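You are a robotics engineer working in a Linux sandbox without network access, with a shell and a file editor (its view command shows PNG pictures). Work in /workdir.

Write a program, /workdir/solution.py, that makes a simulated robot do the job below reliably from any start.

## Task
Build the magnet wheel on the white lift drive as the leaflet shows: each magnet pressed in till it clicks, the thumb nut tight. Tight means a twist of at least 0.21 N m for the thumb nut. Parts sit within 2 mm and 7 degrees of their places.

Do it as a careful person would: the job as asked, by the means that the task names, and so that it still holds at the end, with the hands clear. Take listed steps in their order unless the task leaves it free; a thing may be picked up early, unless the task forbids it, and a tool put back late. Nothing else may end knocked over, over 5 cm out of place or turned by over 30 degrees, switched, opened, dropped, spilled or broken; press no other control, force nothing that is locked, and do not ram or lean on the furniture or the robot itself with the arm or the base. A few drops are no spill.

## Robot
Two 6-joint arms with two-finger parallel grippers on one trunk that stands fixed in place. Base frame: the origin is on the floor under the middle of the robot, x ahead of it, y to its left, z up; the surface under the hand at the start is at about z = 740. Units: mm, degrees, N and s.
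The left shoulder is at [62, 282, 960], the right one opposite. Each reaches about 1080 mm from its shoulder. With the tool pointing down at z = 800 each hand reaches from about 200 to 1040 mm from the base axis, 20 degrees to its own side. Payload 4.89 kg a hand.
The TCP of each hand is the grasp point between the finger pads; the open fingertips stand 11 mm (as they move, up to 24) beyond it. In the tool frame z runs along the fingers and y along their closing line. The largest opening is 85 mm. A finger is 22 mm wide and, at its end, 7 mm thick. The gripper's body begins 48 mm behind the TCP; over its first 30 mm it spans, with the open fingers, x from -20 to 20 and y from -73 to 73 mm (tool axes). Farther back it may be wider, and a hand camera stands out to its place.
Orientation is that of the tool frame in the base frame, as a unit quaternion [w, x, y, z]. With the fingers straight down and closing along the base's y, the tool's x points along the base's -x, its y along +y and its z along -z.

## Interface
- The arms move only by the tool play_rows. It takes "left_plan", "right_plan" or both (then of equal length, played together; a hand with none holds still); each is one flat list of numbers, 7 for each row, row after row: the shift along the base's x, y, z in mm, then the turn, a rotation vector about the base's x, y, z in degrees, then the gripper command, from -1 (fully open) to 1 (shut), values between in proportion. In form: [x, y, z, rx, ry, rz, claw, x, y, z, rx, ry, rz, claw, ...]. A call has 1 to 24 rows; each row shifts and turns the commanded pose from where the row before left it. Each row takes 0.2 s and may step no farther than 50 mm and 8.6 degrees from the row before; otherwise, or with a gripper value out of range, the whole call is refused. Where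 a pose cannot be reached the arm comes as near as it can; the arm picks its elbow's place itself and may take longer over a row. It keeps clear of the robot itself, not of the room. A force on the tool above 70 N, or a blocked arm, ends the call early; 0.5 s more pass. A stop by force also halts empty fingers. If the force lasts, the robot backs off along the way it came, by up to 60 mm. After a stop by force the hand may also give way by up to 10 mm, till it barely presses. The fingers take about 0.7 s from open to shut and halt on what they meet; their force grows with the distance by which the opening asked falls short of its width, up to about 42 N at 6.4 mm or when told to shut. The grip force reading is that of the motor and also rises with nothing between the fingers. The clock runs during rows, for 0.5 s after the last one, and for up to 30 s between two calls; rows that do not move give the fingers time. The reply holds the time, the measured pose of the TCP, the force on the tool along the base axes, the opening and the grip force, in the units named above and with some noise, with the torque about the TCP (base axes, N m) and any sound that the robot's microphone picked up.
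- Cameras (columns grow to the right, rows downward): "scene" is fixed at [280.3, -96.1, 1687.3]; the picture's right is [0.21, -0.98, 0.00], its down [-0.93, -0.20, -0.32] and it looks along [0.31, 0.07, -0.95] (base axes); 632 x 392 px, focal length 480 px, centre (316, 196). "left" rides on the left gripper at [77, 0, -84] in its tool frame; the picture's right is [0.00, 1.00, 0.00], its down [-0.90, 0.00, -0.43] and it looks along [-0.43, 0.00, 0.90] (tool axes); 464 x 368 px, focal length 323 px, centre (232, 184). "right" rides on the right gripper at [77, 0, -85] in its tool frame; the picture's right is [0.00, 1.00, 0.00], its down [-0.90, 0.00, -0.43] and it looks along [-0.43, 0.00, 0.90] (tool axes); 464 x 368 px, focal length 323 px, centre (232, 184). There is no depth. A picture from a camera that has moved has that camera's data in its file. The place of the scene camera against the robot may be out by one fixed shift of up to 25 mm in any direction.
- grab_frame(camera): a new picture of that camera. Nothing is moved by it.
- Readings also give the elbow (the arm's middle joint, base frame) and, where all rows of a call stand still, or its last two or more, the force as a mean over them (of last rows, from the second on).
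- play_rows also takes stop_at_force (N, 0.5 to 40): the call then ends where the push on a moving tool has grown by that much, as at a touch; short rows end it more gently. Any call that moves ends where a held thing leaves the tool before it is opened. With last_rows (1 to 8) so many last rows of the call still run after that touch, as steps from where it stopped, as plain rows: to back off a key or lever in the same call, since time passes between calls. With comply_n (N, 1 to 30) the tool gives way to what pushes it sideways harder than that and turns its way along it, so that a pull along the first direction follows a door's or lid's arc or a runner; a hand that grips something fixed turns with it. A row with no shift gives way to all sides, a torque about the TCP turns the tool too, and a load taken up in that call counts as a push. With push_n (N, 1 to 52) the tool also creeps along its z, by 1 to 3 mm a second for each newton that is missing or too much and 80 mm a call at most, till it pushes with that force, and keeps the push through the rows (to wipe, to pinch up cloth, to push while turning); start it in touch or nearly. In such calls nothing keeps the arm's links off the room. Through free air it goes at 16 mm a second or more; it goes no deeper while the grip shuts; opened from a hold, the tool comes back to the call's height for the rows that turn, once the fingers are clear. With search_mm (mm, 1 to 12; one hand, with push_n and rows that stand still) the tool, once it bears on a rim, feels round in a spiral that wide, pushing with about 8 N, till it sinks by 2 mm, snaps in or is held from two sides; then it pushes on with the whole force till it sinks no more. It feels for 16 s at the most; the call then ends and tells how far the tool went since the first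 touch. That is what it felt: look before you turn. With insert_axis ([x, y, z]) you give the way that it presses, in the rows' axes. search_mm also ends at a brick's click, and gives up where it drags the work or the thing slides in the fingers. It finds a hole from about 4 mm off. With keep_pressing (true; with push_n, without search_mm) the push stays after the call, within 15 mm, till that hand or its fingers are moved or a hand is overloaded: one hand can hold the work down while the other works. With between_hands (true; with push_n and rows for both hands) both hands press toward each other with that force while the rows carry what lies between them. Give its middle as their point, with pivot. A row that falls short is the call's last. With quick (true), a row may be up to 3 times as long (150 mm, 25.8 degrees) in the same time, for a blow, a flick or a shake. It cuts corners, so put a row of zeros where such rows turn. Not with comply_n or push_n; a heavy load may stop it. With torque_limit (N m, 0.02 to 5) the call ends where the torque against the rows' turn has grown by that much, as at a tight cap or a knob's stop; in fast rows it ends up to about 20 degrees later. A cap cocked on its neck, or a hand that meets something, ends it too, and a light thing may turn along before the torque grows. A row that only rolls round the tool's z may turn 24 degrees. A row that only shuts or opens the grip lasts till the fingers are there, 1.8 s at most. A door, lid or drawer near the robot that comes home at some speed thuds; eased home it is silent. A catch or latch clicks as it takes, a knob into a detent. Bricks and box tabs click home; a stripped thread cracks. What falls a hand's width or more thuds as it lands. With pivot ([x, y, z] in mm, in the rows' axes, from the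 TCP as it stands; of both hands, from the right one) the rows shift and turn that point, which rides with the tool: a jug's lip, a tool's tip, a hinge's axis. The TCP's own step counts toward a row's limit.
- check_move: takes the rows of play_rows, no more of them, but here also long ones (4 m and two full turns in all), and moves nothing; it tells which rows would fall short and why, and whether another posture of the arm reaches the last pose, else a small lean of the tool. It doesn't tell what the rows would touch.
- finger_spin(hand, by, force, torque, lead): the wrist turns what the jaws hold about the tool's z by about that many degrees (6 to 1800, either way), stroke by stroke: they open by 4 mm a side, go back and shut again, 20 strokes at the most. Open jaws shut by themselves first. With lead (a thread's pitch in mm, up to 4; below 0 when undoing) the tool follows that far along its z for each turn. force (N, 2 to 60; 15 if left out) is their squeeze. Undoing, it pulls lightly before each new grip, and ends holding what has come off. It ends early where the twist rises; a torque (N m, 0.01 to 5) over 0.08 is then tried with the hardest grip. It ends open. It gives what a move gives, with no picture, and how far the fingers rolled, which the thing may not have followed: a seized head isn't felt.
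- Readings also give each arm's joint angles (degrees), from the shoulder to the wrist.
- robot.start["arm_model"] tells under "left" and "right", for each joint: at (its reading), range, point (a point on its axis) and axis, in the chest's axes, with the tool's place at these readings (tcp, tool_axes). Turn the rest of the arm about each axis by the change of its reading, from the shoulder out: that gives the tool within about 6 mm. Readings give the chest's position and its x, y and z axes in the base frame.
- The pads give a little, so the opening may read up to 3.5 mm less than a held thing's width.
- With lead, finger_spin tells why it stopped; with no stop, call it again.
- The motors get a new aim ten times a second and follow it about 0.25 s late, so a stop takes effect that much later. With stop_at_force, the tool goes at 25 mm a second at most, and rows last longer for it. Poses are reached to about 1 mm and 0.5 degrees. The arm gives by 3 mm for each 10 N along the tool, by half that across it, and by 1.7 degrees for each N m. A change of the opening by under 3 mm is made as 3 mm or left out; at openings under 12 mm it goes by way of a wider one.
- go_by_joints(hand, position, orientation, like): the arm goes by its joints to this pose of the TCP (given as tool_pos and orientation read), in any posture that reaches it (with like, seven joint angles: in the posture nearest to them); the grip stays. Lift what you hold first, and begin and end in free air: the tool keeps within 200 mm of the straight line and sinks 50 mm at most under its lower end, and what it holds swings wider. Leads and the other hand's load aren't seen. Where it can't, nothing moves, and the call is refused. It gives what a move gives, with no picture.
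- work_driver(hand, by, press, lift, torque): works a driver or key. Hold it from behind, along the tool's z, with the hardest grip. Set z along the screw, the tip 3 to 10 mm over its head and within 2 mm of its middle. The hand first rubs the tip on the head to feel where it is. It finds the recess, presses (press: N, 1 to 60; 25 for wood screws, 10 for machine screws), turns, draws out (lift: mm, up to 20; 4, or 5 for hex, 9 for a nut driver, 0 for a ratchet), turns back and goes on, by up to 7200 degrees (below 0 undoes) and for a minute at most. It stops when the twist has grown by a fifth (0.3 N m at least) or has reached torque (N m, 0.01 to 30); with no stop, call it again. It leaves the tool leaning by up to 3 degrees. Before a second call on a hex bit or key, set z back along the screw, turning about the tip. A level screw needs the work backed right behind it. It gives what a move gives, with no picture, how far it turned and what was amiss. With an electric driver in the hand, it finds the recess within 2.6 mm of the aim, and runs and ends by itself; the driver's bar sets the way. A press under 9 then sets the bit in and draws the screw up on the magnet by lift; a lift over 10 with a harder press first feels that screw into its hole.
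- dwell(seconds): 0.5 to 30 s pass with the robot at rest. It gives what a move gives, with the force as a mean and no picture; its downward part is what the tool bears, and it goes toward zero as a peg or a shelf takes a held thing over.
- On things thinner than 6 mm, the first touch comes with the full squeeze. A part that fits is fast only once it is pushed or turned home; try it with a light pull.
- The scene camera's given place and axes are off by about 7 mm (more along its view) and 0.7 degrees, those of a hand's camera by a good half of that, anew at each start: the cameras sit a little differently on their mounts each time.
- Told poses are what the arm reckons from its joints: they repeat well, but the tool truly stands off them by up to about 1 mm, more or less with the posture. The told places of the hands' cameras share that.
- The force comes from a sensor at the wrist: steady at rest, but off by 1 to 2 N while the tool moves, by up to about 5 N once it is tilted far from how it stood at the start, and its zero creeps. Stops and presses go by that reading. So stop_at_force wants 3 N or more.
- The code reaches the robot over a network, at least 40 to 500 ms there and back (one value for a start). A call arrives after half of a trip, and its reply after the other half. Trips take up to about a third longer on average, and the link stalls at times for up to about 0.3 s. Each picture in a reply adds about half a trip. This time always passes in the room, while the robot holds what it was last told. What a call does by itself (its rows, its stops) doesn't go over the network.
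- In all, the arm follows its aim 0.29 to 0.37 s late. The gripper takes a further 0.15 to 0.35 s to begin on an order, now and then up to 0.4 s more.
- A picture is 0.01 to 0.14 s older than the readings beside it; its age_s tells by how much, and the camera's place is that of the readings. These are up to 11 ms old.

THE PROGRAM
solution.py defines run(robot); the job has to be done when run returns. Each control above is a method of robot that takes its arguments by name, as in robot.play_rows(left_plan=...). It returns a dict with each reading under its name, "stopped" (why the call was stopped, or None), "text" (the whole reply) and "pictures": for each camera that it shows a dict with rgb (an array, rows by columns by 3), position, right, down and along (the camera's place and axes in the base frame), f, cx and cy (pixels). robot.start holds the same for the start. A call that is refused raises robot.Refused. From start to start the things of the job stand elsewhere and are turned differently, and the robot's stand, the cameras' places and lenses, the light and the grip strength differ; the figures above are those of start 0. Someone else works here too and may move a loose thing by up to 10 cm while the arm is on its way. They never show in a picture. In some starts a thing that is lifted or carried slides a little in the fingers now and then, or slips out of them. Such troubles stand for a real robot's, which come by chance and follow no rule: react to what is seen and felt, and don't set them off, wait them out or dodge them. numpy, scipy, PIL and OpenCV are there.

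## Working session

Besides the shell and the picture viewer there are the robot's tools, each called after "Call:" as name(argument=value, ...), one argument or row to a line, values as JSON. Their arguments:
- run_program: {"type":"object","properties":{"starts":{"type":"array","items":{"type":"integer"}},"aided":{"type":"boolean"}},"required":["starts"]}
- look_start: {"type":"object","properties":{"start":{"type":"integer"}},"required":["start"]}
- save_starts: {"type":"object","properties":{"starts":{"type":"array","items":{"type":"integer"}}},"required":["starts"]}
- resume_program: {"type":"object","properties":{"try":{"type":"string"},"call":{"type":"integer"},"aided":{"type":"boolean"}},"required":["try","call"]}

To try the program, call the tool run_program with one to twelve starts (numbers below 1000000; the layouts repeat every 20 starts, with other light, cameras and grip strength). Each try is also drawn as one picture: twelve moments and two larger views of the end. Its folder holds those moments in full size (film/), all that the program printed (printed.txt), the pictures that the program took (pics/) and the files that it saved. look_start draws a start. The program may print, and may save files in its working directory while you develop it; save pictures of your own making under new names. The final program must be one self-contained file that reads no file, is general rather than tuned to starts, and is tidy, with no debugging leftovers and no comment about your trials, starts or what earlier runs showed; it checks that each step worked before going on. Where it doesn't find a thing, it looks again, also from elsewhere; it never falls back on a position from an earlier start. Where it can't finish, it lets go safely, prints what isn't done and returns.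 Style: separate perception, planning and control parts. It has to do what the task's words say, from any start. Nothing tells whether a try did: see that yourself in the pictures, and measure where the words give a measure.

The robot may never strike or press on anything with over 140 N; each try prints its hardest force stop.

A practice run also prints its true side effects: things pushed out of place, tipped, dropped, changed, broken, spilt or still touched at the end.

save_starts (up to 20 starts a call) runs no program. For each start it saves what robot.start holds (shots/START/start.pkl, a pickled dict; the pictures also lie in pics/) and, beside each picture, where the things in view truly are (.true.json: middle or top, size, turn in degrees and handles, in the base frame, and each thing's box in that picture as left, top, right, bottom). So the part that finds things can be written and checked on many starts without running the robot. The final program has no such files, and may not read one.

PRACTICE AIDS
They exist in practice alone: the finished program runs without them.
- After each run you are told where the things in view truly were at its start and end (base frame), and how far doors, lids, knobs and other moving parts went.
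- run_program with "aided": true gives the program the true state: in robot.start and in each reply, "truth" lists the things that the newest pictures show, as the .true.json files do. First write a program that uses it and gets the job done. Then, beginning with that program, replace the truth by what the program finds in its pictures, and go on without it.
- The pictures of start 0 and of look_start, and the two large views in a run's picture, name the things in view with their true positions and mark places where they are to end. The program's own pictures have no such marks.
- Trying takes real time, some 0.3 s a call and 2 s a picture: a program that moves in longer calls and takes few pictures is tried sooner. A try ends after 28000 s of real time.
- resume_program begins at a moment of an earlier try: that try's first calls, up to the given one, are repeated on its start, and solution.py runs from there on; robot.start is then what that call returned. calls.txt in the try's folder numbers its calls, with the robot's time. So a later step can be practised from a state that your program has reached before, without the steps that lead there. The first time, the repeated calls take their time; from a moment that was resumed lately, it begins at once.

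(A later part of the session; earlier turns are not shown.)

Call:
run_program(
  starts=[104,111,125,137,149,152,166,173],
)

```text
start 104: the program ran to its end; ended at 731 s after 280 calls; force stops 0; side effects: none; picture: runs/028_start104/film.png
truly, at the start (base frame, mm): lift drive middle [657.0, 76.0, 772.0], turned -101.0 degrees; wheel hub middle [704.0, -103.0, 751.0], turned -76.0 degrees; wheel arm middle [593.0, 362.0, 750.0], turned -86.0 degrees; wheel arm middle [593.0, 258.0, 750.0], turned 84.0 degrees; wheel arm middle [655.0, 362.0, 750.0], turned -96.0 degrees; wheel arm middle [655.0, 258.0, 750.0], turned 95.0 degrees; wheel arm middle [717.0, 362.0, 750.0], turned -82.0 degrees; wheel arm middle [717.0, 258.0, 750.0], turned 88.0 degrees; clamp disc middle [704.0, -179.0, 749.0], turned -90.0 degrees; pot magnet middle [590.0, -123.0, 751.0], turned 90.0 degrees; pot magnet middle [590.0, -173.0, 751.0], turned 90.0 degrees; pot magnet middle [590.0, -223.0, 751.0], turned 90.0 degrees; pot magnet middle [636.0, -123.0, 751.0], turned 90.0 degrees; pot magnet middle [636.0, -173.0, 751.0], turned 90.0 degrees; pot magnet middle [636.0, -223.0, 751.0], turned 90.0 degrees; thumb nut middle [704.0, -247.0, 751.0], turned 90.0 degrees
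truly, at the end (base frame, mm): lift drive middle [599.0, 58.0, 772.0], turned -102.0 degrees; wheel hub middle [605.0, 56.0, 778.0], turned -102.0 degrees; wheel arm middle [616.0, 102.0, 780.0], turned 78.0 degrees; wheel arm middle [596.0, 10.0, 780.0], turned -101.0 degrees; wheel arm middle [650.0, 71.0, 780.0], turned 19.0 degrees; wheel arm middle [572.0, 89.0, 780.0], turned 135.0 degrees; wheel arm middle [561.0, 43.0, 780.0], turned -164.0 degrees; wheel arm middle [640.0, 25.0, 780.0], turned -41.0 degrees; clamp disc middle [606.0, 56.0, 791.0], turned -90.0 degrees; pot magnet middle [656.0, 11.0, 787.0], turned 49.0 degrees; pot magnet middle [620.0, 123.0, 787.0], turned 168.0 degrees; pot magnet middle [592.0, -11.0, 787.0], turned -12.0 degrees; pot magnet middle [670.0, 78.0, 787.0], turned 109.0 degrees; pot magnet middle [540.0, 37.0, 787.0], turned -74.0 degrees; pot magnet middle [557.0, 104.0, 787.0], turned -134.0 degrees; thumb nut middle [605.0, 56.0, 803.0], turned 73.0 degrees
The magnet wheel is built and its nut is tight.

start 111: the program ran to its end; ended at 634 s after 254 calls; force stops 0; side effects: none; picture: runs/028_start111/film.png
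truly, at the start (base frame, mm): lift drive middle [589.0, 45.0, 772.0], turned -89.0 degrees; wheel hub middle [660.0, -150.0, 751.0], turned -74.0 degrees; wheel arm middle [543.0, 312.0, 750.0], turned -86.0 degrees; wheel arm middle [543.0, 208.0, 750.0], turned 84.0 degrees; wheel arm middle [605.0, 312.0, 750.0], turned -96.0 degrees; wheel arm middle [605.0, 208.0, 750.0], turned 95.0 degrees; wheel arm middle [667.0, 312.0, 750.0], turned -82.0 degrees; wheel arm middle [667.0, 208.0, 750.0], turned 88.0 degrees; clamp disc middle [663.0, -226.0, 749.0], turned -88.0 degrees; pot magnet middle [547.0, -174.0, 751.0], turned 92.0 degrees; pot magnet middle [548.0, -224.0, 751.0], turned 92.0 degrees; pot magnet middle [550.0, -274.0, 751.0], turned 92.0 degrees; pot magnet middle [593.0, -172.0, 751.0], turned 92.0 degrees; pot magnet middle [594.0, -222.0, 751.0], turned 92.0 degrees; pot magnet middle [596.0, -272.0, 751.0], turned 92.0 degrees; thumb nut middle [665.0, -294.0, 751.0], turned 92.0 degrees
truly, at the end (base frame, mm): lift drive middle [588.0, 46.0, 772.0], turned -89.0 degrees; wheel hub middle [594.0, 46.0, 778.0], turned -87.0 degrees; wheel arm middle [555.0, 20.0, 780.0], turned -147.0 degrees; wheel arm middle [633.0, 71.0, 780.0], turned 34.0 degrees; wheel arm middle [553.0, 67.0, 780.0], turned 153.0 degrees; wheel arm middle [636.0, 24.0, 780.0], turned -27.0 degrees; wheel arm middle [596.0, -2.0, 780.0], turned -88.0 degrees; wheel arm middle [592.0, 93.0, 780.0], turned 92.0 degrees; clamp disc middle [594.0, 45.0, 791.0], turned -88.0 degrees; pot magnet middle [534.0, 77.0, 787.0], turned -115.0 degrees; pot magnet middle [537.0, 9.0, 787.0], turned 124.0 degrees; pot magnet middle [592.0, 114.0, 787.0], turned -176.0 degrees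; pot magnet middle [596.0, -23.0, 787.0], turned 3.0 degrees; pot magnet middle [655.0, 15.0, 787.0], turned 65.0 degrees; pot magnet middle [651.0, 83.0, 787.0], turned 125.0 degrees; thumb nut middle [594.0, 46.0, 803.0], turned 68.0 degrees
The magnet wheel is built and its nut is tight.

start 125: the program ran to its end; ended at 907 s after 312 calls; force stops 0; side effects: none; picture: runs/028_start125/film.png
truly, at the start (base frame, mm): lift drive middle [576.0, 12.0, 772.0], turned -93.0 degrees; wheel hub middle [655.0, -155.0, 751.0], turned -76.0 degrees; wheel arm middle [549.0, 312.0, 750.0], turned -86.0 degrees; wheel arm middle [549.0, 208.0, 750.0], turned 84.0 degrees; wheel arm middle [611.0, 313.0, 750.0], turned -96.0 degrees; wheel arm middle [611.0, 208.0, 750.0], turned 95.0 degrees; wheel arm middle [673.0, 313.0, 750.0], turned -82.0 degrees; wheel arm middle [673.0, 209.0, 750.0], turned 88.0 degrees; clamp disc middle [655.0, -231.0, 749.0], turned -90.0 degrees; pot magnet middle [541.0, -175.0, 751.0], turned 90.0 degrees; pot magnet middle [541.0, -225.0, 751.0], turned 90.0 degrees; pot magnet middle [541.0, -275.0, 751.0], turned 90.0 degrees; pot magnet middle [587.0, -175.0, 751.0], turned 90.0 degrees; pot magnet middle [587.0, -225.0, 751.0], turned 90.0 degrees; pot magnet middle [587.0, -275.0, 751.0], turned 90.0 degrees; thumb nut middle [655.0, -299.0, 751.0], turned 90.0 degrees
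truly, at the end (base frame, mm): lift drive middle [575.0, 13.0, 772.0], turned -93.0 degrees; wheel hub middle [581.0, 13.0, 778.0], turned -96.0 degrees; wheel arm middle [537.0, -7.0, 780.0], turned -156.0 degrees; wheel arm middle [577.0, -35.0, 780.0], turned -94.0 degrees; wheel arm middle [543.0, 40.0, 780.0], turned 144.0 degrees; wheel arm middle [620.0, -15.0, 780.0], turned -35.0 degrees; wheel arm middle [624.0, 32.0, 780.0], turned 25.0 degrees; wheel arm middle [585.0, 59.0, 780.0], turned 84.0 degrees; clamp disc middle [581.0, 13.0, 791.0], turned -90.0 degrees; pot magnet middle [518.0, -15.0, 787.0], turned 114.0 degrees; pot magnet middle [526.0, 53.0, 787.0], turned -126.0 degrees; pot magnet middle [587.0, 80.0, 787.0], turned 175.0 degrees; pot magnet middle [643.0, 41.0, 787.0], turned 115.0 degrees; pot magnet middle [575.0, -56.0, 787.0], turned -5.0 degrees; pot magnet middle [637.0, -27.0, 787.0], turned 55.0 degrees; thumb nut middle [581.0, 13.0, 803.0], turned 70.0 degrees
Setback: the fingers missed the wheel arm.
The magnet wheel is built and its nut is tight.

start 137: the program ran to its end; ended at 772 s after 256 calls; force stops 0; side effects: none; picture: runs/028_start137/film.png
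truly, at the start (base frame, mm): lift drive middle [597.0, 19.0, 772.0], turned -97.0 degrees; wheel hub middle [662.0, -155.0, 751.0], turned -73.0 degrees; wheel arm middle [543.0, 312.0, 750.0], turned -86.0 degrees; wheel arm middle [543.0, 208.0, 750.0], turned 84.0 degrees; wheel arm middle [605.0, 312.0, 750.0], turned -96.0 degrees; wheel arm middle [605.0, 208.0, 750.0], turned 95.0 degrees; wheel arm middle [667.0, 312.0, 750.0], turned -82.0 degrees; wheel arm middle [667.0, 208.0, 750.0], turned 88.0 degrees; clamp disc middle [666.0, -231.0, 749.0], turned -87.0 degrees; pot magnet middle [549.0, -182.0, 751.0], turned 93.0 degrees; pot magnet middle [552.0, -232.0, 751.0], turned 93.0 degrees; pot magnet middle [555.0, -282.0, 751.0], turned 93.0 degrees; pot magnet middle [595.0, -179.0, 751.0], turned 93.0 degrees; pot magnet middle [598.0, -229.0, 751.0], turned 93.0 degrees; pot magnet middle [601.0, -279.0, 751.0], turned 93.0 degrees; thumb nut middle [671.0, -299.0, 751.0], turned 93.0 degrees
truly, at the end (base frame, mm): lift drive middle [596.0, 19.0, 772.0], turned -97.0 degrees; wheel hub middle [601.0, 18.0, 778.0], turned -98.0 degrees; wheel arm middle [608.0, 65.0, 780.0], turned 82.0 degrees; wheel arm middle [595.0, -29.0, 780.0], turned -97.0 degrees; wheel arm middle [558.0, 0.0, 780.0], turned -156.0 degrees; wheel arm middle [645.0, 37.0, 780.0], turned 24.0 degrees; wheel arm middle [564.0, 48.0, 780.0], turned 142.0 degrees; wheel arm middle [639.0, -10.0, 780.0], turned -36.0 degrees; clamp disc middle [602.0, 18.0, 791.0], turned -87.0 degrees; pot magnet middle [539.0, -9.0, 787.0], turned 116.0 degrees; pot magnet middle [656.0, -23.0, 787.0], turned 57.0 degrees; pot magnet middle [664.0, 45.0, 787.0], turned 118.0 degrees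; pot magnet middle [611.0, 86.0, 787.0], turned 177.0 degrees; pot magnet middle [547.0, 61.0, 787.0], turned -123.0 degrees; pot magnet middle [593.0, -50.0, 787.0], turned -4.0 degrees; thumb nut middle [601.0, 18.0, 803.0], turned 63.0 degrees
The magnet wheel is built and its nut is tight.

start 149: the program ran to its end; ended at 663 s after 257 calls; force stops 0; side effects: none; picture: runs/028_start149/film.png
truly, at the start (base frame, mm): lift drive middle [573.0, 25.0, 772.0], turned -12.0 degrees; wheel hub middle [646.0, -156.0, 751.0], turned -65.0 degrees; wheel arm middle [543.0, 312.0, 750.0], turned -86.0 degrees; wheel arm middle [543.0, 208.0, 750.0], turned 84.0 degrees; wheel arm middle [605.0, 312.0, 750.0], turned -96.0 degrees; wheel arm middle [605.0, 208.0, 750.0], turned 95.0 degrees; wheel arm middle [667.0, 312.0, 750.0], turned -82.0 degrees; wheel arm middle [667.0, 208.0, 750.0], turned 88.0 degrees; clamp disc middle [660.0, -230.0, 749.0], turned -79.0 degrees; pot magnet middle [538.0, -197.0, 751.0], turned 101.0 degrees; pot magnet middle [547.0, -246.0, 751.0], turned 101.0 degrees; pot magnet middle [557.0, -295.0, 751.0], turned 101.0 degrees; pot magnet middle [583.0, -188.0, 751.0], turned 101.0 degrees; pot magnet middle [592.0, -237.0, 751.0], turned 101.0 degrees; pot magnet middle [602.0, -287.0, 751.0], turned 101.0 degrees; thumb nut middle [673.0, -297.0, 751.0], turned 101.0 degrees
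truly, at the end (base frame, mm): lift drive middle [572.0, 25.0, 772.0], turned -12.0 degrees; wheel hub middle [574.0, 31.0, 778.0], turned -74.0 degrees; wheel arm middle [587.0, -15.0, 780.0], turned -75.0 degrees; wheel arm middle [528.0, 41.0, 780.0], turned 167.0 degrees; wheel arm middle [560.0, 76.0, 780.0], turned 107.0 degrees; wheel arm middle [606.0, 65.0, 780.0], turned 47.0 degrees; wheel arm middle [541.0, -3.0, 780.0], turned -134.0 degrees; wheel arm middle [620.0, 20.0, 780.0], turned -12.0 degrees; clamp disc middle [574.0, 30.0, 791.0], turned -79.0 degrees; pot magnet middle [592.0, -35.0, 787.0], turned 27.0 degrees; pot magnet middle [554.0, 96.0, 787.0], turned -151.0 degrees; pot magnet middle [507.0, 46.0, 787.0], turned -92.0 degrees; pot magnet middle [526.0, -19.0, 787.0], turned -33.0 degrees; pot magnet middle [640.0, 15.0, 787.0], turned 89.0 degrees; pot magnet middle [621.0, 81.0, 787.0], turned 148.0 degrees; thumb nut middle [574.0, 31.0, 803.0], turned 63.0 degrees
The magnet wheel is built and its nut is tight.

start 152: the program ran to its end; ended at 771 s after 297 calls; force stops 0; side effects: none; picture: runs/028_start152/film.png
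truly, at the start (base frame, mm): lift drive middle [606.0, 80.0, 772.0], turned 91.0 degrees; wheel hub middle [708.0, -109.0, 751.0], turned -74.0 degrees; wheel arm middle [593.0, 362.0, 750.0], turned -86.0 degrees; wheel arm middle [593.0, 258.0, 750.0], turned 84.0 degrees; wheel arm middle [655.0, 362.0, 750.0], turned -96.0 degrees; wheel arm middle [655.0, 258.0, 750.0], turned 95.0 degrees; wheel arm middle [717.0, 362.0, 750.0], turned -82.0 degrees; wheel arm middle [717.0, 258.0, 750.0], turned 88.0 degrees; clamp disc middle [711.0, -185.0, 749.0], turned -88.0 degrees; pot magnet middle [595.0, -133.0, 751.0], turned 92.0 degrees; pot magnet middle [596.0, -183.0, 751.0], turned 92.0 degrees; pot magnet middle [598.0, -233.0, 751.0], turned 92.0 degrees; pot magnet middle [641.0, -132.0, 751.0], turned 92.0 degrees; pot magnet middle [642.0, -182.0, 751.0], turned 92.0 degrees; pot magnet middle [644.0, -232.0, 751.0], turned 92.0 degrees; thumb nut middle [713.0, -253.0, 751.0], turned 92.0 degrees
truly, at the end (base frame, mm): lift drive middle [510.0, 89.0, 772.0], turned 84.0 degrees; wheel hub middle [504.0, 90.0, 778.0], turned -97.0 degrees; wheel arm middle [542.0, 61.0, 780.0], turned -37.0 degrees; wheel arm middle [509.0, 136.0, 780.0], turned 84.0 degrees; wheel arm middle [548.0, 108.0, 780.0], turned 23.0 degrees; wheel arm middle [498.0, 42.0, 780.0], turned -97.0 degrees; wheel arm middle [460.0, 71.0, 780.0], turned -158.0 degrees; wheel arm middle [467.0, 118.0, 780.0], turned 143.0 degrees; clamp disc middle [504.0, 90.0, 791.0], turned -89.0 degrees; pot magnet middle [450.0, 131.0, 787.0], turned -125.0 degrees; pot magnet middle [567.0, 117.0, 787.0], turned 115.0 degrees; pot magnet middle [512.0, 157.0, 787.0], turned 176.0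 degrees; pot magnet middle [440.0, 63.0, 787.0], turned -65.0 degrees; pot magnet middle [558.0, 49.0, 787.0], turned 55.0 degrees; pot magnet middle [495.0, 21.0, 787.0], turned -5.0 degrees; thumb nut middle [504.0, 90.0, 803.0], turned 61.0 degrees
The magnet wheel is built and its nut is tight.

start 166: the program ran to its end; ended at 728 s after 248 calls; force stops 0; side effects: none; picture: runs/028_start166/film.png
truly, at the start (base frame, mm): lift drive middle [640.0, 47.0, 772.0], turned -91.0 degrees; wheel hub middle [642.0, -161.0, 751.0], turned -66.0 degrees; wheel arm middle [543.0, 312.0, 750.0], turned -86.0 degrees; wheel arm middle [543.0, 208.0, 750.0], turned 84.0 degrees; wheel arm middle [605.0, 312.0, 750.0], turned -96.0 degrees; wheel arm middle [605.0, 208.0, 750.0], turned 95.0 degrees; wheel arm middle [667.0, 312.0, 750.0], turned -82.0 degrees; wheel arm middle [667.0, 208.0, 750.0], turned 88.0 degrees; clamp disc middle [656.0, -236.0, 749.0], turned -80.0 degrees; pot magnet middle [534.0, -201.0, 751.0], turned 100.0 degrees; pot magnet middle [542.0, -250.0, 751.0], turned 100.0 degrees; pot magnet middle [551.0, -299.0, 751.0], turned 100.0 degrees; pot magnet middle [579.0, -193.0, 751.0], turned 100.0 degrees; pot magnet middle [588.0, -242.0, 751.0], turned 100.0 degrees; pot magnet middle [596.0, -291.0, 751.0], turned 100.0 degrees; thumb nut middle [668.0, -303.0, 751.0], turned 100.0 degrees
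truly, at the end (base frame, mm): lift drive middle [640.0, 47.0, 772.0], turned -91.0 degrees; wheel hub middle [646.0, 47.0, 778.0], turned -92.0 degrees; wheel arm middle [604.0, 24.0, 780.0], turned -151.0 degrees; wheel arm middle [645.0, -1.0, 780.0], turned -91.0 degrees; wheel arm middle [606.0, 72.0, 780.0], turned 148.0 degrees; wheel arm middle [647.0, 95.0, 780.0], turned 88.0 degrees; wheel arm middle [686.0, 22.0, 780.0], turned -31.0 degrees; wheel arm middle [688.0, 70.0, 780.0], turned 29.0 degrees; clamp disc middle [646.0, 48.0, 791.0], turned -80.0 degrees; pot magnet middle [588.0, 83.0, 787.0], turned -112.0 degrees; pot magnet middle [585.0, 14.0, 787.0], turned 128.0 degrees; pot magnet middle [706.0, 81.0, 787.0], turned 130.0 degrees; pot magnet middle [644.0, -22.0, 787.0], turned 9.0 degrees; pot magnet middle [704.0, 12.0, 787.0], turned 70.0 degrees; pot magnet middle [648.0, 116.0, 787.0], turned -171.0 degrees; thumb nut middle [646.0, 47.0, 803.0], turned 71.0 degrees
The magnet wheel is built and its nut is tight.

start 173: the program ran to its end; ended at 858 s after 285 calls; force stops 0; side effects: none; picture: runs/028_start173/film.png
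truly, at the start (base frame, mm): lift drive middle [727.0, 74.0, 772.0], turned -82.0 degrees; wheel hub middle [755.0, -105.0, 751.0], turned -76.0 degrees; wheel arm middle [643.0, 362.0, 750.0], turned -86.0 degrees; wheel arm middle [643.0, 258.0, 750.0], turned 84.0 degrees; wheel arm middle [705.0, 362.0, 750.0], turned -96.0 degrees; wheel arm middle [705.0, 258.0, 750.0], turned 95.0 degrees; wheel arm middle [767.0, 362.0, 750.0], turned -82.0 degrees; wheel arm middle [767.0, 258.0, 750.0], turned 88.0 degrees; clamp disc middle [755.0, -181.0, 749.0], turned -90.0 degrees; pot magnet middle [641.0, -125.0, 751.0], turned 90.0 degrees; pot magnet middle [641.0, -175.0, 751.0], turned 90.0 degrees; pot magnet middle [641.0, -225.0, 751.0], turned 90.0 degrees; pot magnet middle [687.0, -125.0, 751.0], turned 90.0 degrees; pot magnet middle [687.0, -175.0, 751.0], turned 90.0 degrees; pot magnet middle [687.0, -225.0, 751.0], turned 90.0 degrees; thumb nut middle [755.0, -249.0, 751.0], turned 90.0 degrees
truly, at the end (base frame, mm): lift drive middle [727.0, 74.0, 772.0], turned -82.0 degrees; wheel hub middle [733.0, 75.0, 778.0], turned -82.0 degrees; wheel arm middle [770.0, 103.0, 780.0], turned 37.0 degrees; wheel arm middle [777.0, 57.0, 780.0], turned -22.0 degrees; wheel arm middle [688.0, 93.0, 780.0], turned 158.0 degrees; wheel arm middle [739.0, 28.0, 780.0], turned -81.0 degrees; wheel arm middle [695.0, 46.0, 780.0], turned -143.0 degrees; wheel arm middle [726.0, 121.0, 780.0], turned 98.0 degrees; clamp disc middle [733.0, 75.0, 791.0], turned -90.0 degrees; pot magnet middle [678.0, 34.0, 787.0], turned -53.0 degrees; pot magnet middle [743.0, 7.0, 787.0], turned 8.0 degrees; pot magnet middle [796.0, 49.0, 787.0], turned 68.0 degrees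; pot magnet middle [669.0, 100.0, 787.0], turned -112.0 degrees; pot magnet middle [723.0, 142.0, 787.0], turned -172.0 degrees; pot magnet middle [787.0, 116.0, 787.0], turned 127.0 degrees; thumb nut middle [733.0, 75.0, 803.0], turned 63.0 degrees
The magnet wheel is built and its nut is tight.
```

```bash
cd /workdir; ls; wc -l solution.py; md5sum solution.py; ls -d */ | head -50
```

```text
__pycache__
pics
runs
shots
solution.py
src
start0
w
1398 solution.py
69b9b95c4ff353626325833f585df739  solution.py
__pycache__/
pics/
runs/
shots/
src/
start0/
w/
```

```bash
cd /workdir; sed -n 1,480p solution.py
```

```text
"""Builds the magnet wheel on the lift drive: hub, six arms, six magnets, clamp disc, thumb nut.

The file has four parts: geometry (poses and the shapes of the kit), perception (finding and
measuring those shapes in hand-camera pictures), control (moving one hand) and planning (the
leaflet's steps, each with its check). Units are mm, degrees and N, in the robot's base frame.
"""
import copy
import math
import re
from dataclasses import dataclass, replace
from functools import partial
from typing import Callable

import cv2
import numpy as np
from scipy.spatial.transform import Rotation


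# ======================================================================================
# Geometry
# ======================================================================================

def rotation(vector):
    """The matrix of a rotation vector given in degrees."""
    return cv2.Rodrigues(np.radians(np.asarray(vector, float)))[0]


def rotation_vector(matrix):
    return Rotation.from_matrix(matrix).as_rotvec(degrees=True)


def wrap(angle, period=360.0):
    """The equivalent of an angle that is nearest to zero."""
    return (angle + period / 2) % period - period / 2


def up(height):
    return np.array([0.0, 0.0, height])


class Pose:
    """A rigid placement: rotation R and position p."""

    def __init__(self, R=np.eye(3), p=(0, 0, 0)):
        self.R = np.array(R, float)
        self.p = np.array(p, float)

    @staticmethod
    def level(p, yaw=0.0):
        return Pose(rotation(up(yaw)), p)

    def __matmul__(self, other):
        return Pose(self.R @ other.R, self.R @ other.p + self.p)

    def inverse(self):
        return Pose(self.R.T, -self.R.T @ self.p)

    def apply(self, points):
        return np.asarray(points, float) @ self.R.T + self.p

    def shifted(self, shift):
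        return Pose(self.R, self.p + shift)

    def turned(self, angle):
        """This pose turned about its own z axis."""
        return self @ Pose.level((0, 0, 0), angle)

    def at_height(self, z):
        return Pose(self.R, (self.p[0], self.p[1], z))

    def nudged(self, step):
        """This pose shifted by step[:3] and turned by step[3:], both in its own axes."""
        return self @ Pose(rotation(step[3:6]), step[:3])

    @property
    def yaw(self):
        """The heading of the y axis less a quarter turn: 0 for a hand in its home turn."""
        return math.degrees(math.atan2(-self.R[0, 1], self.R[1, 1]))

    @property
    def tilt(self):
        return math.degrees(math.acos(min(1.0, abs(self.R[2, 2]))))


def gap(a, b):
    """The level distance between two poses."""
    return float(np.linalg.norm((a.p - b.p)[:2]))


FINGERS_DOWN = Pose(np.diag([-1.0, 1.0, -1.0]))
FINGER_WIDTH = 22.0


def hand_pose(p, yaw=0.0):
    return Pose.level(p, yaw) @ FINGERS_DOWN


def fingertip_reach(opening):
    """How far the fingertips stand beyond the TCP at an opening."""
    return float(np.interp(opening, (0, 14, 30, 42, 50, 65, 85), (23.5, 23.7, 23.0, 21.7, 20.5, 17.3, 10.4)))


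# An outline is an array with one row for each sample of a top edge: its place (3), its direction
# (3, with the material on the left) and the height of the wall under it.

def line(start, end, wall, z=0.0, spacing=1.4, margin=1.0):
    start, end = np.array([*start, z]), np.array([*end, z])
    length = np.linalg.norm(end - start)
    direction = (end - start) / length
    along = np.linspace(margin, length - margin, max(2, round((length - 2 * margin) / spacing)))
    return np.array([[*(start + s * direction), *direction, wall] for s in along])


def path(corners, wall, **options):
    return np.vstack([line(a, b, wall, **options) for a, b in zip(corners, corners[1:])])


def arc(radius, wall, z=0.0, start=0.0, end=360.0, count=36):
    """Counter-clockwise it bounds a disc, clockwise a hole."""
    a = np.radians(start + (end - start) * (np.arange(count) + 0.5) / count)
    way, ones = np.sign(end - start), np.ones(count)
    return np.column_stack([radius * np.cos(a), radius * np.sin(a), z * ones,
                            -way * np.sin(a), way * np.cos(a), 0 * ones, wall * ones])


def hole(radius, wall, **options):
    return arc(radius, wall, start=360.0, end=0.0, **options)


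def placed(outline, pose):
    return np.column_stack([pose.apply(outline[:, :3]), outline[:, 3:6] @ pose.R.T, outline[:, 6]])


def repeated(outline, count):
    return np.vstack([placed(outline, Pose.level((0, 0, 0), 360 / count * k)) for k in range(count)])


def green(hue, saturation, value):
    return (hue > 85) & (hue < 170) & (saturation > 0.3)


def orange(hue, saturation, value):
    return (hue > 10) & (hue < 38) & (saturation > 0.5)


def red(hue, saturation, value):
    return ((hue < 12) | (hue > 335)) & (saturation > 0.42)


def colourless(hue, saturation, value):
    return (saturation < 0.36) | (value < 0.15)


def dark_or_green(hue, saturation, value):
    return (value < 0.5) | green(hue, saturation, value)


@dataclass(frozen=True, eq=False)
class Shape:
    """A part as it lies. Its frame has the origin on the top face and z up."""
    name: str
    outline: np.ndarray
    face: np.ndarray            # points of the top face ...
    colour: Callable            # ... and the test that their colour passes
    height: float
    period: float               # it looks the same after this turn; 0 if it is round
    width: float = 0.0          # between the fingers
    bite: float = 0.0           # how far under the top face the fingertips go
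    least_bite: float = 3.5     # and how far they must
    grip_x: float = 0.0         # where along its x axis it is held
    shiny: bool = False         # known by being colourless among colours, whatever the glare
    clarity: float = 1.0        # how much of its outline shows, against that of an upright part
    mark: np.ndarray = None     # an edge that tells its top from its underside

    def middle(self, pose):
        return pose.shifted(pose.R @ self.face.mean(axis=0))

    def corners(self, pose):
        """Points round the part's top and bottom."""
        return pose.apply(np.vstack([self.outline[:, :3], self.outline[:, :3] - up(self.height)]))


TABLE_Z = 740.0
TRAY_FLOOR = 4.0                # above the table

# The drive's origin is on the spindle, level with the top of the black ring.
RING_HEIGHT = 33.7              # above the table
PLATE_Z, FLANGE_Z, HEX_Z, STUD_Z = -3.7, -3.2, 11.0, 31.1
THREAD_PITCH = 1.25
SOCKET_DEPTH = 6.0
SOCKET_RADIUS = 68.0            # from the spindle to the middle of a magnet

RING = Shape("lift drive", np.vstack([arc(72.85, 3.7, count=120), hole(62.9, 3.7, count=120)]),
             arc(68, 0)[:, :3], dark_or_green, RING_HEIGHT, 0)
RING_PIECES = [np.vstack([arc(radius, 0, start=start, end=start + 24, count=4)[:, :3] for radius in (64, 72)])
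               for start in range(0, 360, 20)]
SPINDLE = np.vstack([arc(12.0, 0.5, z=FLANGE_Z), arc(3.0, 0.0, z=STUD_Z, count=24)])
HOUSING = path([(85.5, -97.5), (85.5, 85.5), (-85.5, 85.5), (-85.5, -97.5), (85.5, -97.5)], 30,
               z=PLATE_Z, spacing=5, margin=14)

HUB = Shape("wheel hub",
            repeated(np.vstack([path([(25, -13.5), (25, -3.37), (15.15, -5.83), (15.15, 5.83),
                                      (25, 3.37), (25, 13.5)], 12),
                                line((6.07, 3.5), (6.07, -3.5), 15)]), 6),
            np.vstack([arc(11, 0, count=12), arc(22, 0, count=6)])[:, :3],
            orange, 15.0, 60, width=50.0, bite=10.0)

# An arm's origin is the middle of its socket; the dovetail points along -x.
SOCKET = hole(6.5, SOCKET_DEPTH, count=30)
ARM = Shape("wheel arm",
            np.vstack([path([(-7.8, 7), (-42.6, 7), (-42.6, 3.3), (-52.73, 5.78), (-52.73, -5.78),
                             (-42.6, -3.3), (-42.6, -7), (-7.8, -7)], 12),
                       arc(10.47, 12, start=-132, end=132), SOCKET]),
            np.vstack([line((-52, 0), (-8, 0), 0, spacing=4), arc(8.5, 0, count=6)])[:, :3],
            green, 12.0, 360, width=14.0, bite=9.0, grip_x=-27.5, mark=SOCKET)

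CORE = arc(4.33, 0, count=24)
MAGNET = Shape("pot magnet", arc(6.45, 14.5, z=-0.5, count=48),
               np.vstack([arc(1.5, 0, count=4), arc(4, 0, count=10)])[:, :3], colourless, 15.0, 0,
               width=13.0, bite=7.0, shiny=True, mark=CORE)

# Between the pads, with the camera on its -x side, a magnet shows its core, its far rim and its foot.
HELD_MAGNET = replace(MAGNET, shiny=False, outline=np.vstack([
    CORE, arc(6.25, 0, z=-0.3, start=-50, end=50, count=10),
    arc(6.3, 0, z=-14.5, start=130, end=230, count=10)]))

DISC = Shape("clamp disc", np.vstack([arc(21.85, 10, count=72), hole(4.28, 10, count=24)]),
             arc(13, 0, count=12)[:, :3], colourless, 10.0, 0, width=43.0, bite=7.0)

NUT = Shape("thumb nut",
            repeated(np.vstack([path([(14.9, -1.9), (13.8, 0), (14.9, 1.9)], 14, margin=0.7),
                                arc(15.0, 14, start=9, end=21, count=3),
                                arc(5.25, 0, end=30, count=2), arc(4.0, 14, start=30, end=0, count=2)]), 12),
            arc(10, 0, count=12)[:, :3], red, 14.0, 30, width=29.5, bite=10.0)

# Arms and magnets as they may lie after a fall. A lying magnet's origin is on its axis.
HALF_ARM = np.vstack([path([(-7.8, 7), (-42.6, 7), (-42.6, 3.3), (-52.73, 5.78)], 0),
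                      arc(10.47, 0, start=10, end=132, count=16)])

ARM_ON_SIDE = Shape("wheel arm",
                    placed(np.vstack([HALF_ARM, placed(HALF_ARM, Pose(p=up(-12)))]),
                           Pose(rotation((0, -4.7, 0)), (21.6, 0, -5.3)) @ Pose(rotation((90, 0, 0)), (0, -6, 0))),
                    line((-30, 0), (28, 0), 0, spacing=4)[:, :3], green, 15.7, 360,
                    width=12.0, bite=10.0, clarity=0.9)

LYING_MAGNET = Shape("pot magnet",
                     np.vstack([repeated(line((-7.3, -6.3), (7.3, -6.3), 0, spacing=1), 2),
                                repeated(placed(arc(6.2, 0, z=7.1, start=110, end=250, count=10),
                                                Pose(rotation((0, 90, 0)))), 2)]),
                     arc(4, 0, z=3.0, count=10)[:, :3], colourless, 6.5, 180,
                     width=13.0, bite=5.0, least_bite=0.0, shiny=True, clarity=0.68)

UPSIDE_DOWN = {shape: replace(shape, mark=None) for shape in (ARM, MAGNET)}
ON_SIDE = {ARM: ARM_ON_SIDE, MAGNET: LYING_MAGNET}


def poses_like(shape, guess, fallen):
    """The poses to try for a rough level guess. A fallen arm may lean on something."""
    if shape is LYING_MAGNET:       # the streak of light along it is easily taken for an edge
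        return [guess @ Pose(p=(0, aside, 0)) for aside in (0, -3, 3)]
    middle = shape.middle(Pose())
    pitches = (0, -20, 20, -40, 40) if fallen and shape.period == 360 else (0,)
    return [guess @ middle.turned(turn) @ Pose(rotation((0, pitch, 0))) @ middle.inverse()
            for pitch in pitches for turn in ((0, 180) if shape is ARM_ON_SIDE else (0,))]


@dataclass(frozen=True)
class Hold:
    """A way to take a part."""
    pose: Pose                  # of the hand, in the part's frame
    width: float                # of the part between the pads
    room: float                 # by how much the fingers open wider than that


def usual_holds(shape, part):
    """The holds by which a part can be fitted, with the fingers narrower and narrower."""
    if shape is ARM:
        turns = (0, 0, 0)
    else:       # near the hand's home turn, with the fingers on the flats or notches
        turns = wrap(part.yaw + 90, shape.period or 1) - part.yaw + np.array((0, 60, -60))
    pinch = (shape.grip_x, 0, fingertip_reach(shape.width) - shape.bite)
    return [Hold(hand_pose(pinch, turn), shape.width, room) for turn, room in zip(turns, (14, 9, 5))]


def makeshift_holds(shape, wall_turn):
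    """Holds for just getting a part out: square to it or to a wall, on its middle or off it."""
    first = 90 if shape is LYING_MAGNET else 0      # its flat ends need less depth than its round side
    holds = []
    for way in (0, 1, -1):
        for turn in (first, 90 - first, wall_turn, wall_turn + 90):
            facing = shape.middle(Pose()).at_height(0).turned(turn)
            edge = facing.inverse().apply(shape.outline[:, :3])
            shift = way * (20 if np.ptp(edge[:, 0]) > 58 else 7)
            between = edge[np.abs(edge[:, 0] - shift) < FINGER_WIDTH / 2, 1]
            width = float(np.ptp(between))
            pinch = (shift, between.min() + width / 2, fingertip_reach(width) - shape.bite)
            holds.append(Hold(facing @ hand_pose(pinch), width, 9))
    return holds


# ======================================================================================
# Perception
# ======================================================================================

def told_pose(picture):
    axes = np.column_stack([picture["right"], picture["down"], picture["along"]])
    return Pose(Rotation.from_matrix(axes).as_matrix(), picture["position"])


class View:
    """A hand camera's picture, with the camera's pose and the hand that is in its way."""

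    def __init__(self, picture, tool, opening, mount, gains):
        self.rgb = np.minimum(picture["rgb"] * gains, 255).astype(np.float32)
        self.smooth = cv2.GaussianBlur(self.rgb, (0, 0), 0.6)
        self.camera = tool @ mount
        self.focal = picture["f"]
        self.centre = np.array([picture["cx"], picture["cy"]]) - 0.5
        self.tool = tool
        self.opening = opening
        self.load = None            # the corners of a box round what the hand holds, in its axes
        self.blanked = np.zeros(self.rgb.shape[:2], np.uint8)

    def past(self, shape, grip):
        """This view for looking past a part that the hand holds."""
        view = copy.copy(self)
        corners = shape.corners(grip)
        view.load = corners.min(axis=0) - 1.5, corners.max(axis=0) + 1.5
        return view

    def ignoring(self, solids):
        """This view with some things, each given by its corners, counted as out of sight."""
        view = copy.copy(self)
        view.blanked = self.blanked.copy()
        for corners in solids:
            widened = (corners + arc(2.5, 0, count=8)[:, None, :3]).reshape(-1, 3)
            cv2.fillConvexPoly(view.blanked, cv2.convexHull(self.project(widened).astype(np.int32)), 1)
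        return view

    def without_glare(self):
        """This view with its steps in brightness toned down against those in colour."""
        view = copy.copy(self)
        view.smooth = self.smooth - 0.8 * self.smooth.mean(axis=2, keepdims=True)
        return view

    def pixels(self, points):
        """Where points given in the camera's axes show."""
        return points[..., :2] / np.maximum(points[..., 2:], 1.0) * self.focal + self.centre

    def project(self, points):
        return self.pixels(self.camera.inverse().apply(points))

    def on_plane(self, pixels, z):
        """The points at height z that show at these pixels."""
        flat = (np.asarray(pixels, float) - self.centre) / self.focal
        rays = np.column_stack([flat, np.ones(len(flat))]) @ self.camera.R.T
        return self.camera.p + rays * (z - self.camera.p[2]) / np.minimum(rays[:, 2:], -0.3)

    def in_frame(self, pixels, margin=0.0):
        rows, columns = self.rgb.shape[:2]
        return np.all((pixels >= margin) & (pixels <= np.array([columns, rows]) - 1 - margin), axis=-1)

    def ignored(self, pixels):
        return self.sample(self.blanked, pixels, cv2.INTER_NEAREST) > 0

    def hidden(self, points):
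        """Which points are ignored or behind a pad, a finger, a knuckle or the hand's load."""
        half, tip = self.opening / 2, fingertip_reach(self.opening)
        finger = np.array((((-12, half - 0.8, tip - 39), (12, half + 8.5, tip + 1)),
                           ((-9, half + 6, tip - 45), (9, half + 16, tip - 5)),
                           ((-21, half - 1.5, tip - 80), (21, half + 45, tip - 36))))
        boxes = [*finger, *(finger * (1, -1, 1))] + ([self.load] if self.load else [])
        to_tool = self.tool.inverse()
        eye = to_tool.apply(self.camera.p)
        rays = to_tool.apply(points) - eye + 1e-9
        hidden = self.ignored(self.project(points)[None])[0]
        for low, high in boxes:
            a, b = (low - eye) / rays, (high - eye) / rays
            hidden |= np.minimum(a, b).max(axis=1) < np.minimum(np.maximum(a, b).min(axis=1), 1.0)
        return hidden

    def sample(self, image, pixels, interpolation=cv2.INTER_LINEAR):
        return cv2.remap(image, pixels.astype(np.float32), None, interpolation)

    def colours(self, points):
        """The colours of those points that are in sight."""
        pixels = self.project(points)
        return self.sample(self.smooth, pixels[None])[0, self.in_frame(pixels) & ~self.hidden(points)]

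    def share(self, points, colour):
        """The share of the points in sight that have a colour; NaN if too few are in sight."""
        colours = self.colours(points)
        return float(has_colour(colours[None], colour).mean()) if len(colours) > 0.4 * len(points) else math.nan


def has_colour(image, colour):
    return colour(*cv2.split(cv2.cvtColor(image.astype(np.float32) / 255, cv2.COLOR_RGB2HSV)))


def find_edges(view, camera, outline, reach):
    """Looks across each sample of a placed outline for the picture's edge, up to reach pixels off.

    Gives the edge points, their normals, which samples should show and which were found. An edge
    whose wall shows as a thin strip is left out, since the strip's two borders would be confused.
    """
    to_camera = camera.inverse()
    points = to_camera.apply(outline[:, :3])
    pixels = view.pixels(points)
    along = view.pixels(points + 0.1 * outline[:, 3:6] @ to_camera.R.T) - pixels
    outward = np.column_stack([-along[:, 1], along[:, 0]]) / (np.linalg.norm(along, axis=1)[:, None] + 1e-9)
    foot = view.pixels(points - outline[:, 6:] * to_camera.R[:, 2])
    strip = np.sum((foot - pixels) * outward, axis=1)
    due = ((strip < 0.3) | (strip > reach + 2)) & view.in_frame(pixels, reach + 2)
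    due &= ~view.hidden(outline[:, :3])

    steps = np.arange(-reach - 1, reach + 1.01, 0.5)
    profile = view.sample(view.smooth, pixels[:, None] + steps[:, None] * outward[:, None], cv2.INTER_CUBIC)
    slope = np.linalg.norm(profile[:, 2:] - profile[:, :-2], axis=2)
    before, middle, after = slope[:, :-2], slope[:, 1:-1], slope[:, 2:]
    steps = steps[2:-2]
    merit = middle * np.exp(-0.5 * (steps / reach) ** 2) * ((middle >= before) & (middle >= after))
    best = np.arange(len(outline)), merit.argmax(axis=1)
    curvature = np.minimum(before[best] - 2 * middle[best] + after[best], -1e-6)
    offset = steps[best[1]] + np.clip(0.25 * (before[best] - after[best]) / curvature, -0.5, 0.5)
    return pixels + offset[:, None] * outward, outward, due, due & (merit[best] > 5.0)


def fit_edges(views, outline, model, spread, reaches):
    """Adjusts a model's parameters till the outline lies on the pictures' edges.

    model(x, view) gives the poses of the camera and of the outline; spread tells how far each
    parameter may be from zero. Gives the parameters and the share of the outline that is matched.
    """
    spread = np.array(spread, float)
    x = np.zeros(len(spread))
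    free = np.flatnonzero(spread)
    for reach in reaches:
        sightings = []
        for view in views:
            camera, pose = model(x, view)
            sightings.append(find_edges(view, camera, placed(outline, pose), reach))

        def misses(values):
            parts = []
            for view, (edge, outward, _, found) in zip(views, sightings):
                camera, pose = model(values, view)
                pixels = view.pixels((camera.inverse() @ pose).apply(outline[found, :3]))
                parts.append(np.sum((pixels - edge[found]) * outward[found], axis=1))
            return np.concatenate(parts)

        miss = misses(x)
        if len(miss) < 8:
            return x, 0.0
        slopes = np.column_stack([(misses(x + 0.01 * np.eye(len(x))[k]) - miss) / 0.01 for k in free])
        step, scale = np.zeros(len(free)), max(0.3, reach / 4 - 0.2)
        for _ in range(8):
            weight = 1 / (scale ** 2 + (miss + slopes @ step) ** 2) / 4
            normal = slopes.T @ (weight[:, None] * slopes) + np.diag(spread[free] ** -2)
            step = np.linalg.solve(normal, -slopes.T @ (weight * miss) - x[free] / spread[free] ** 2)
        x[free] += step
    due = sum(int(sighting[2].sum()) for sighting in sightings)
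    matched = np.sum(np.abs(miss + slopes @ step) < 0.75)
    return x, float(matched / max(due, 0.25 * len(outline) * len(views)))


@dataclass
class Sighting:
    pose: Pose
    support: float              # the share of the outline that the picture bears out


def refine(views, shape, guess, rise=0.0, lean=0.0, reaches=(4, 3, 2, 2)):
    """Fits a shape's pose near a guess; its height may change by about rise, its tilt by lean."""
    views = [view.without_glare() if shape.shiny else view for view in views]
    lean = 0.0 if shape.shiny else lean
    spread = (3, 3, rise, lean, lean, 8 if shape.period else 0)
    x, support = fit_edges(views, shape.outline, lambda x, view: (view.camera, guess.nudged(x)), spread, reaches)
    return Sighting(guess.nudged(x), support)
```

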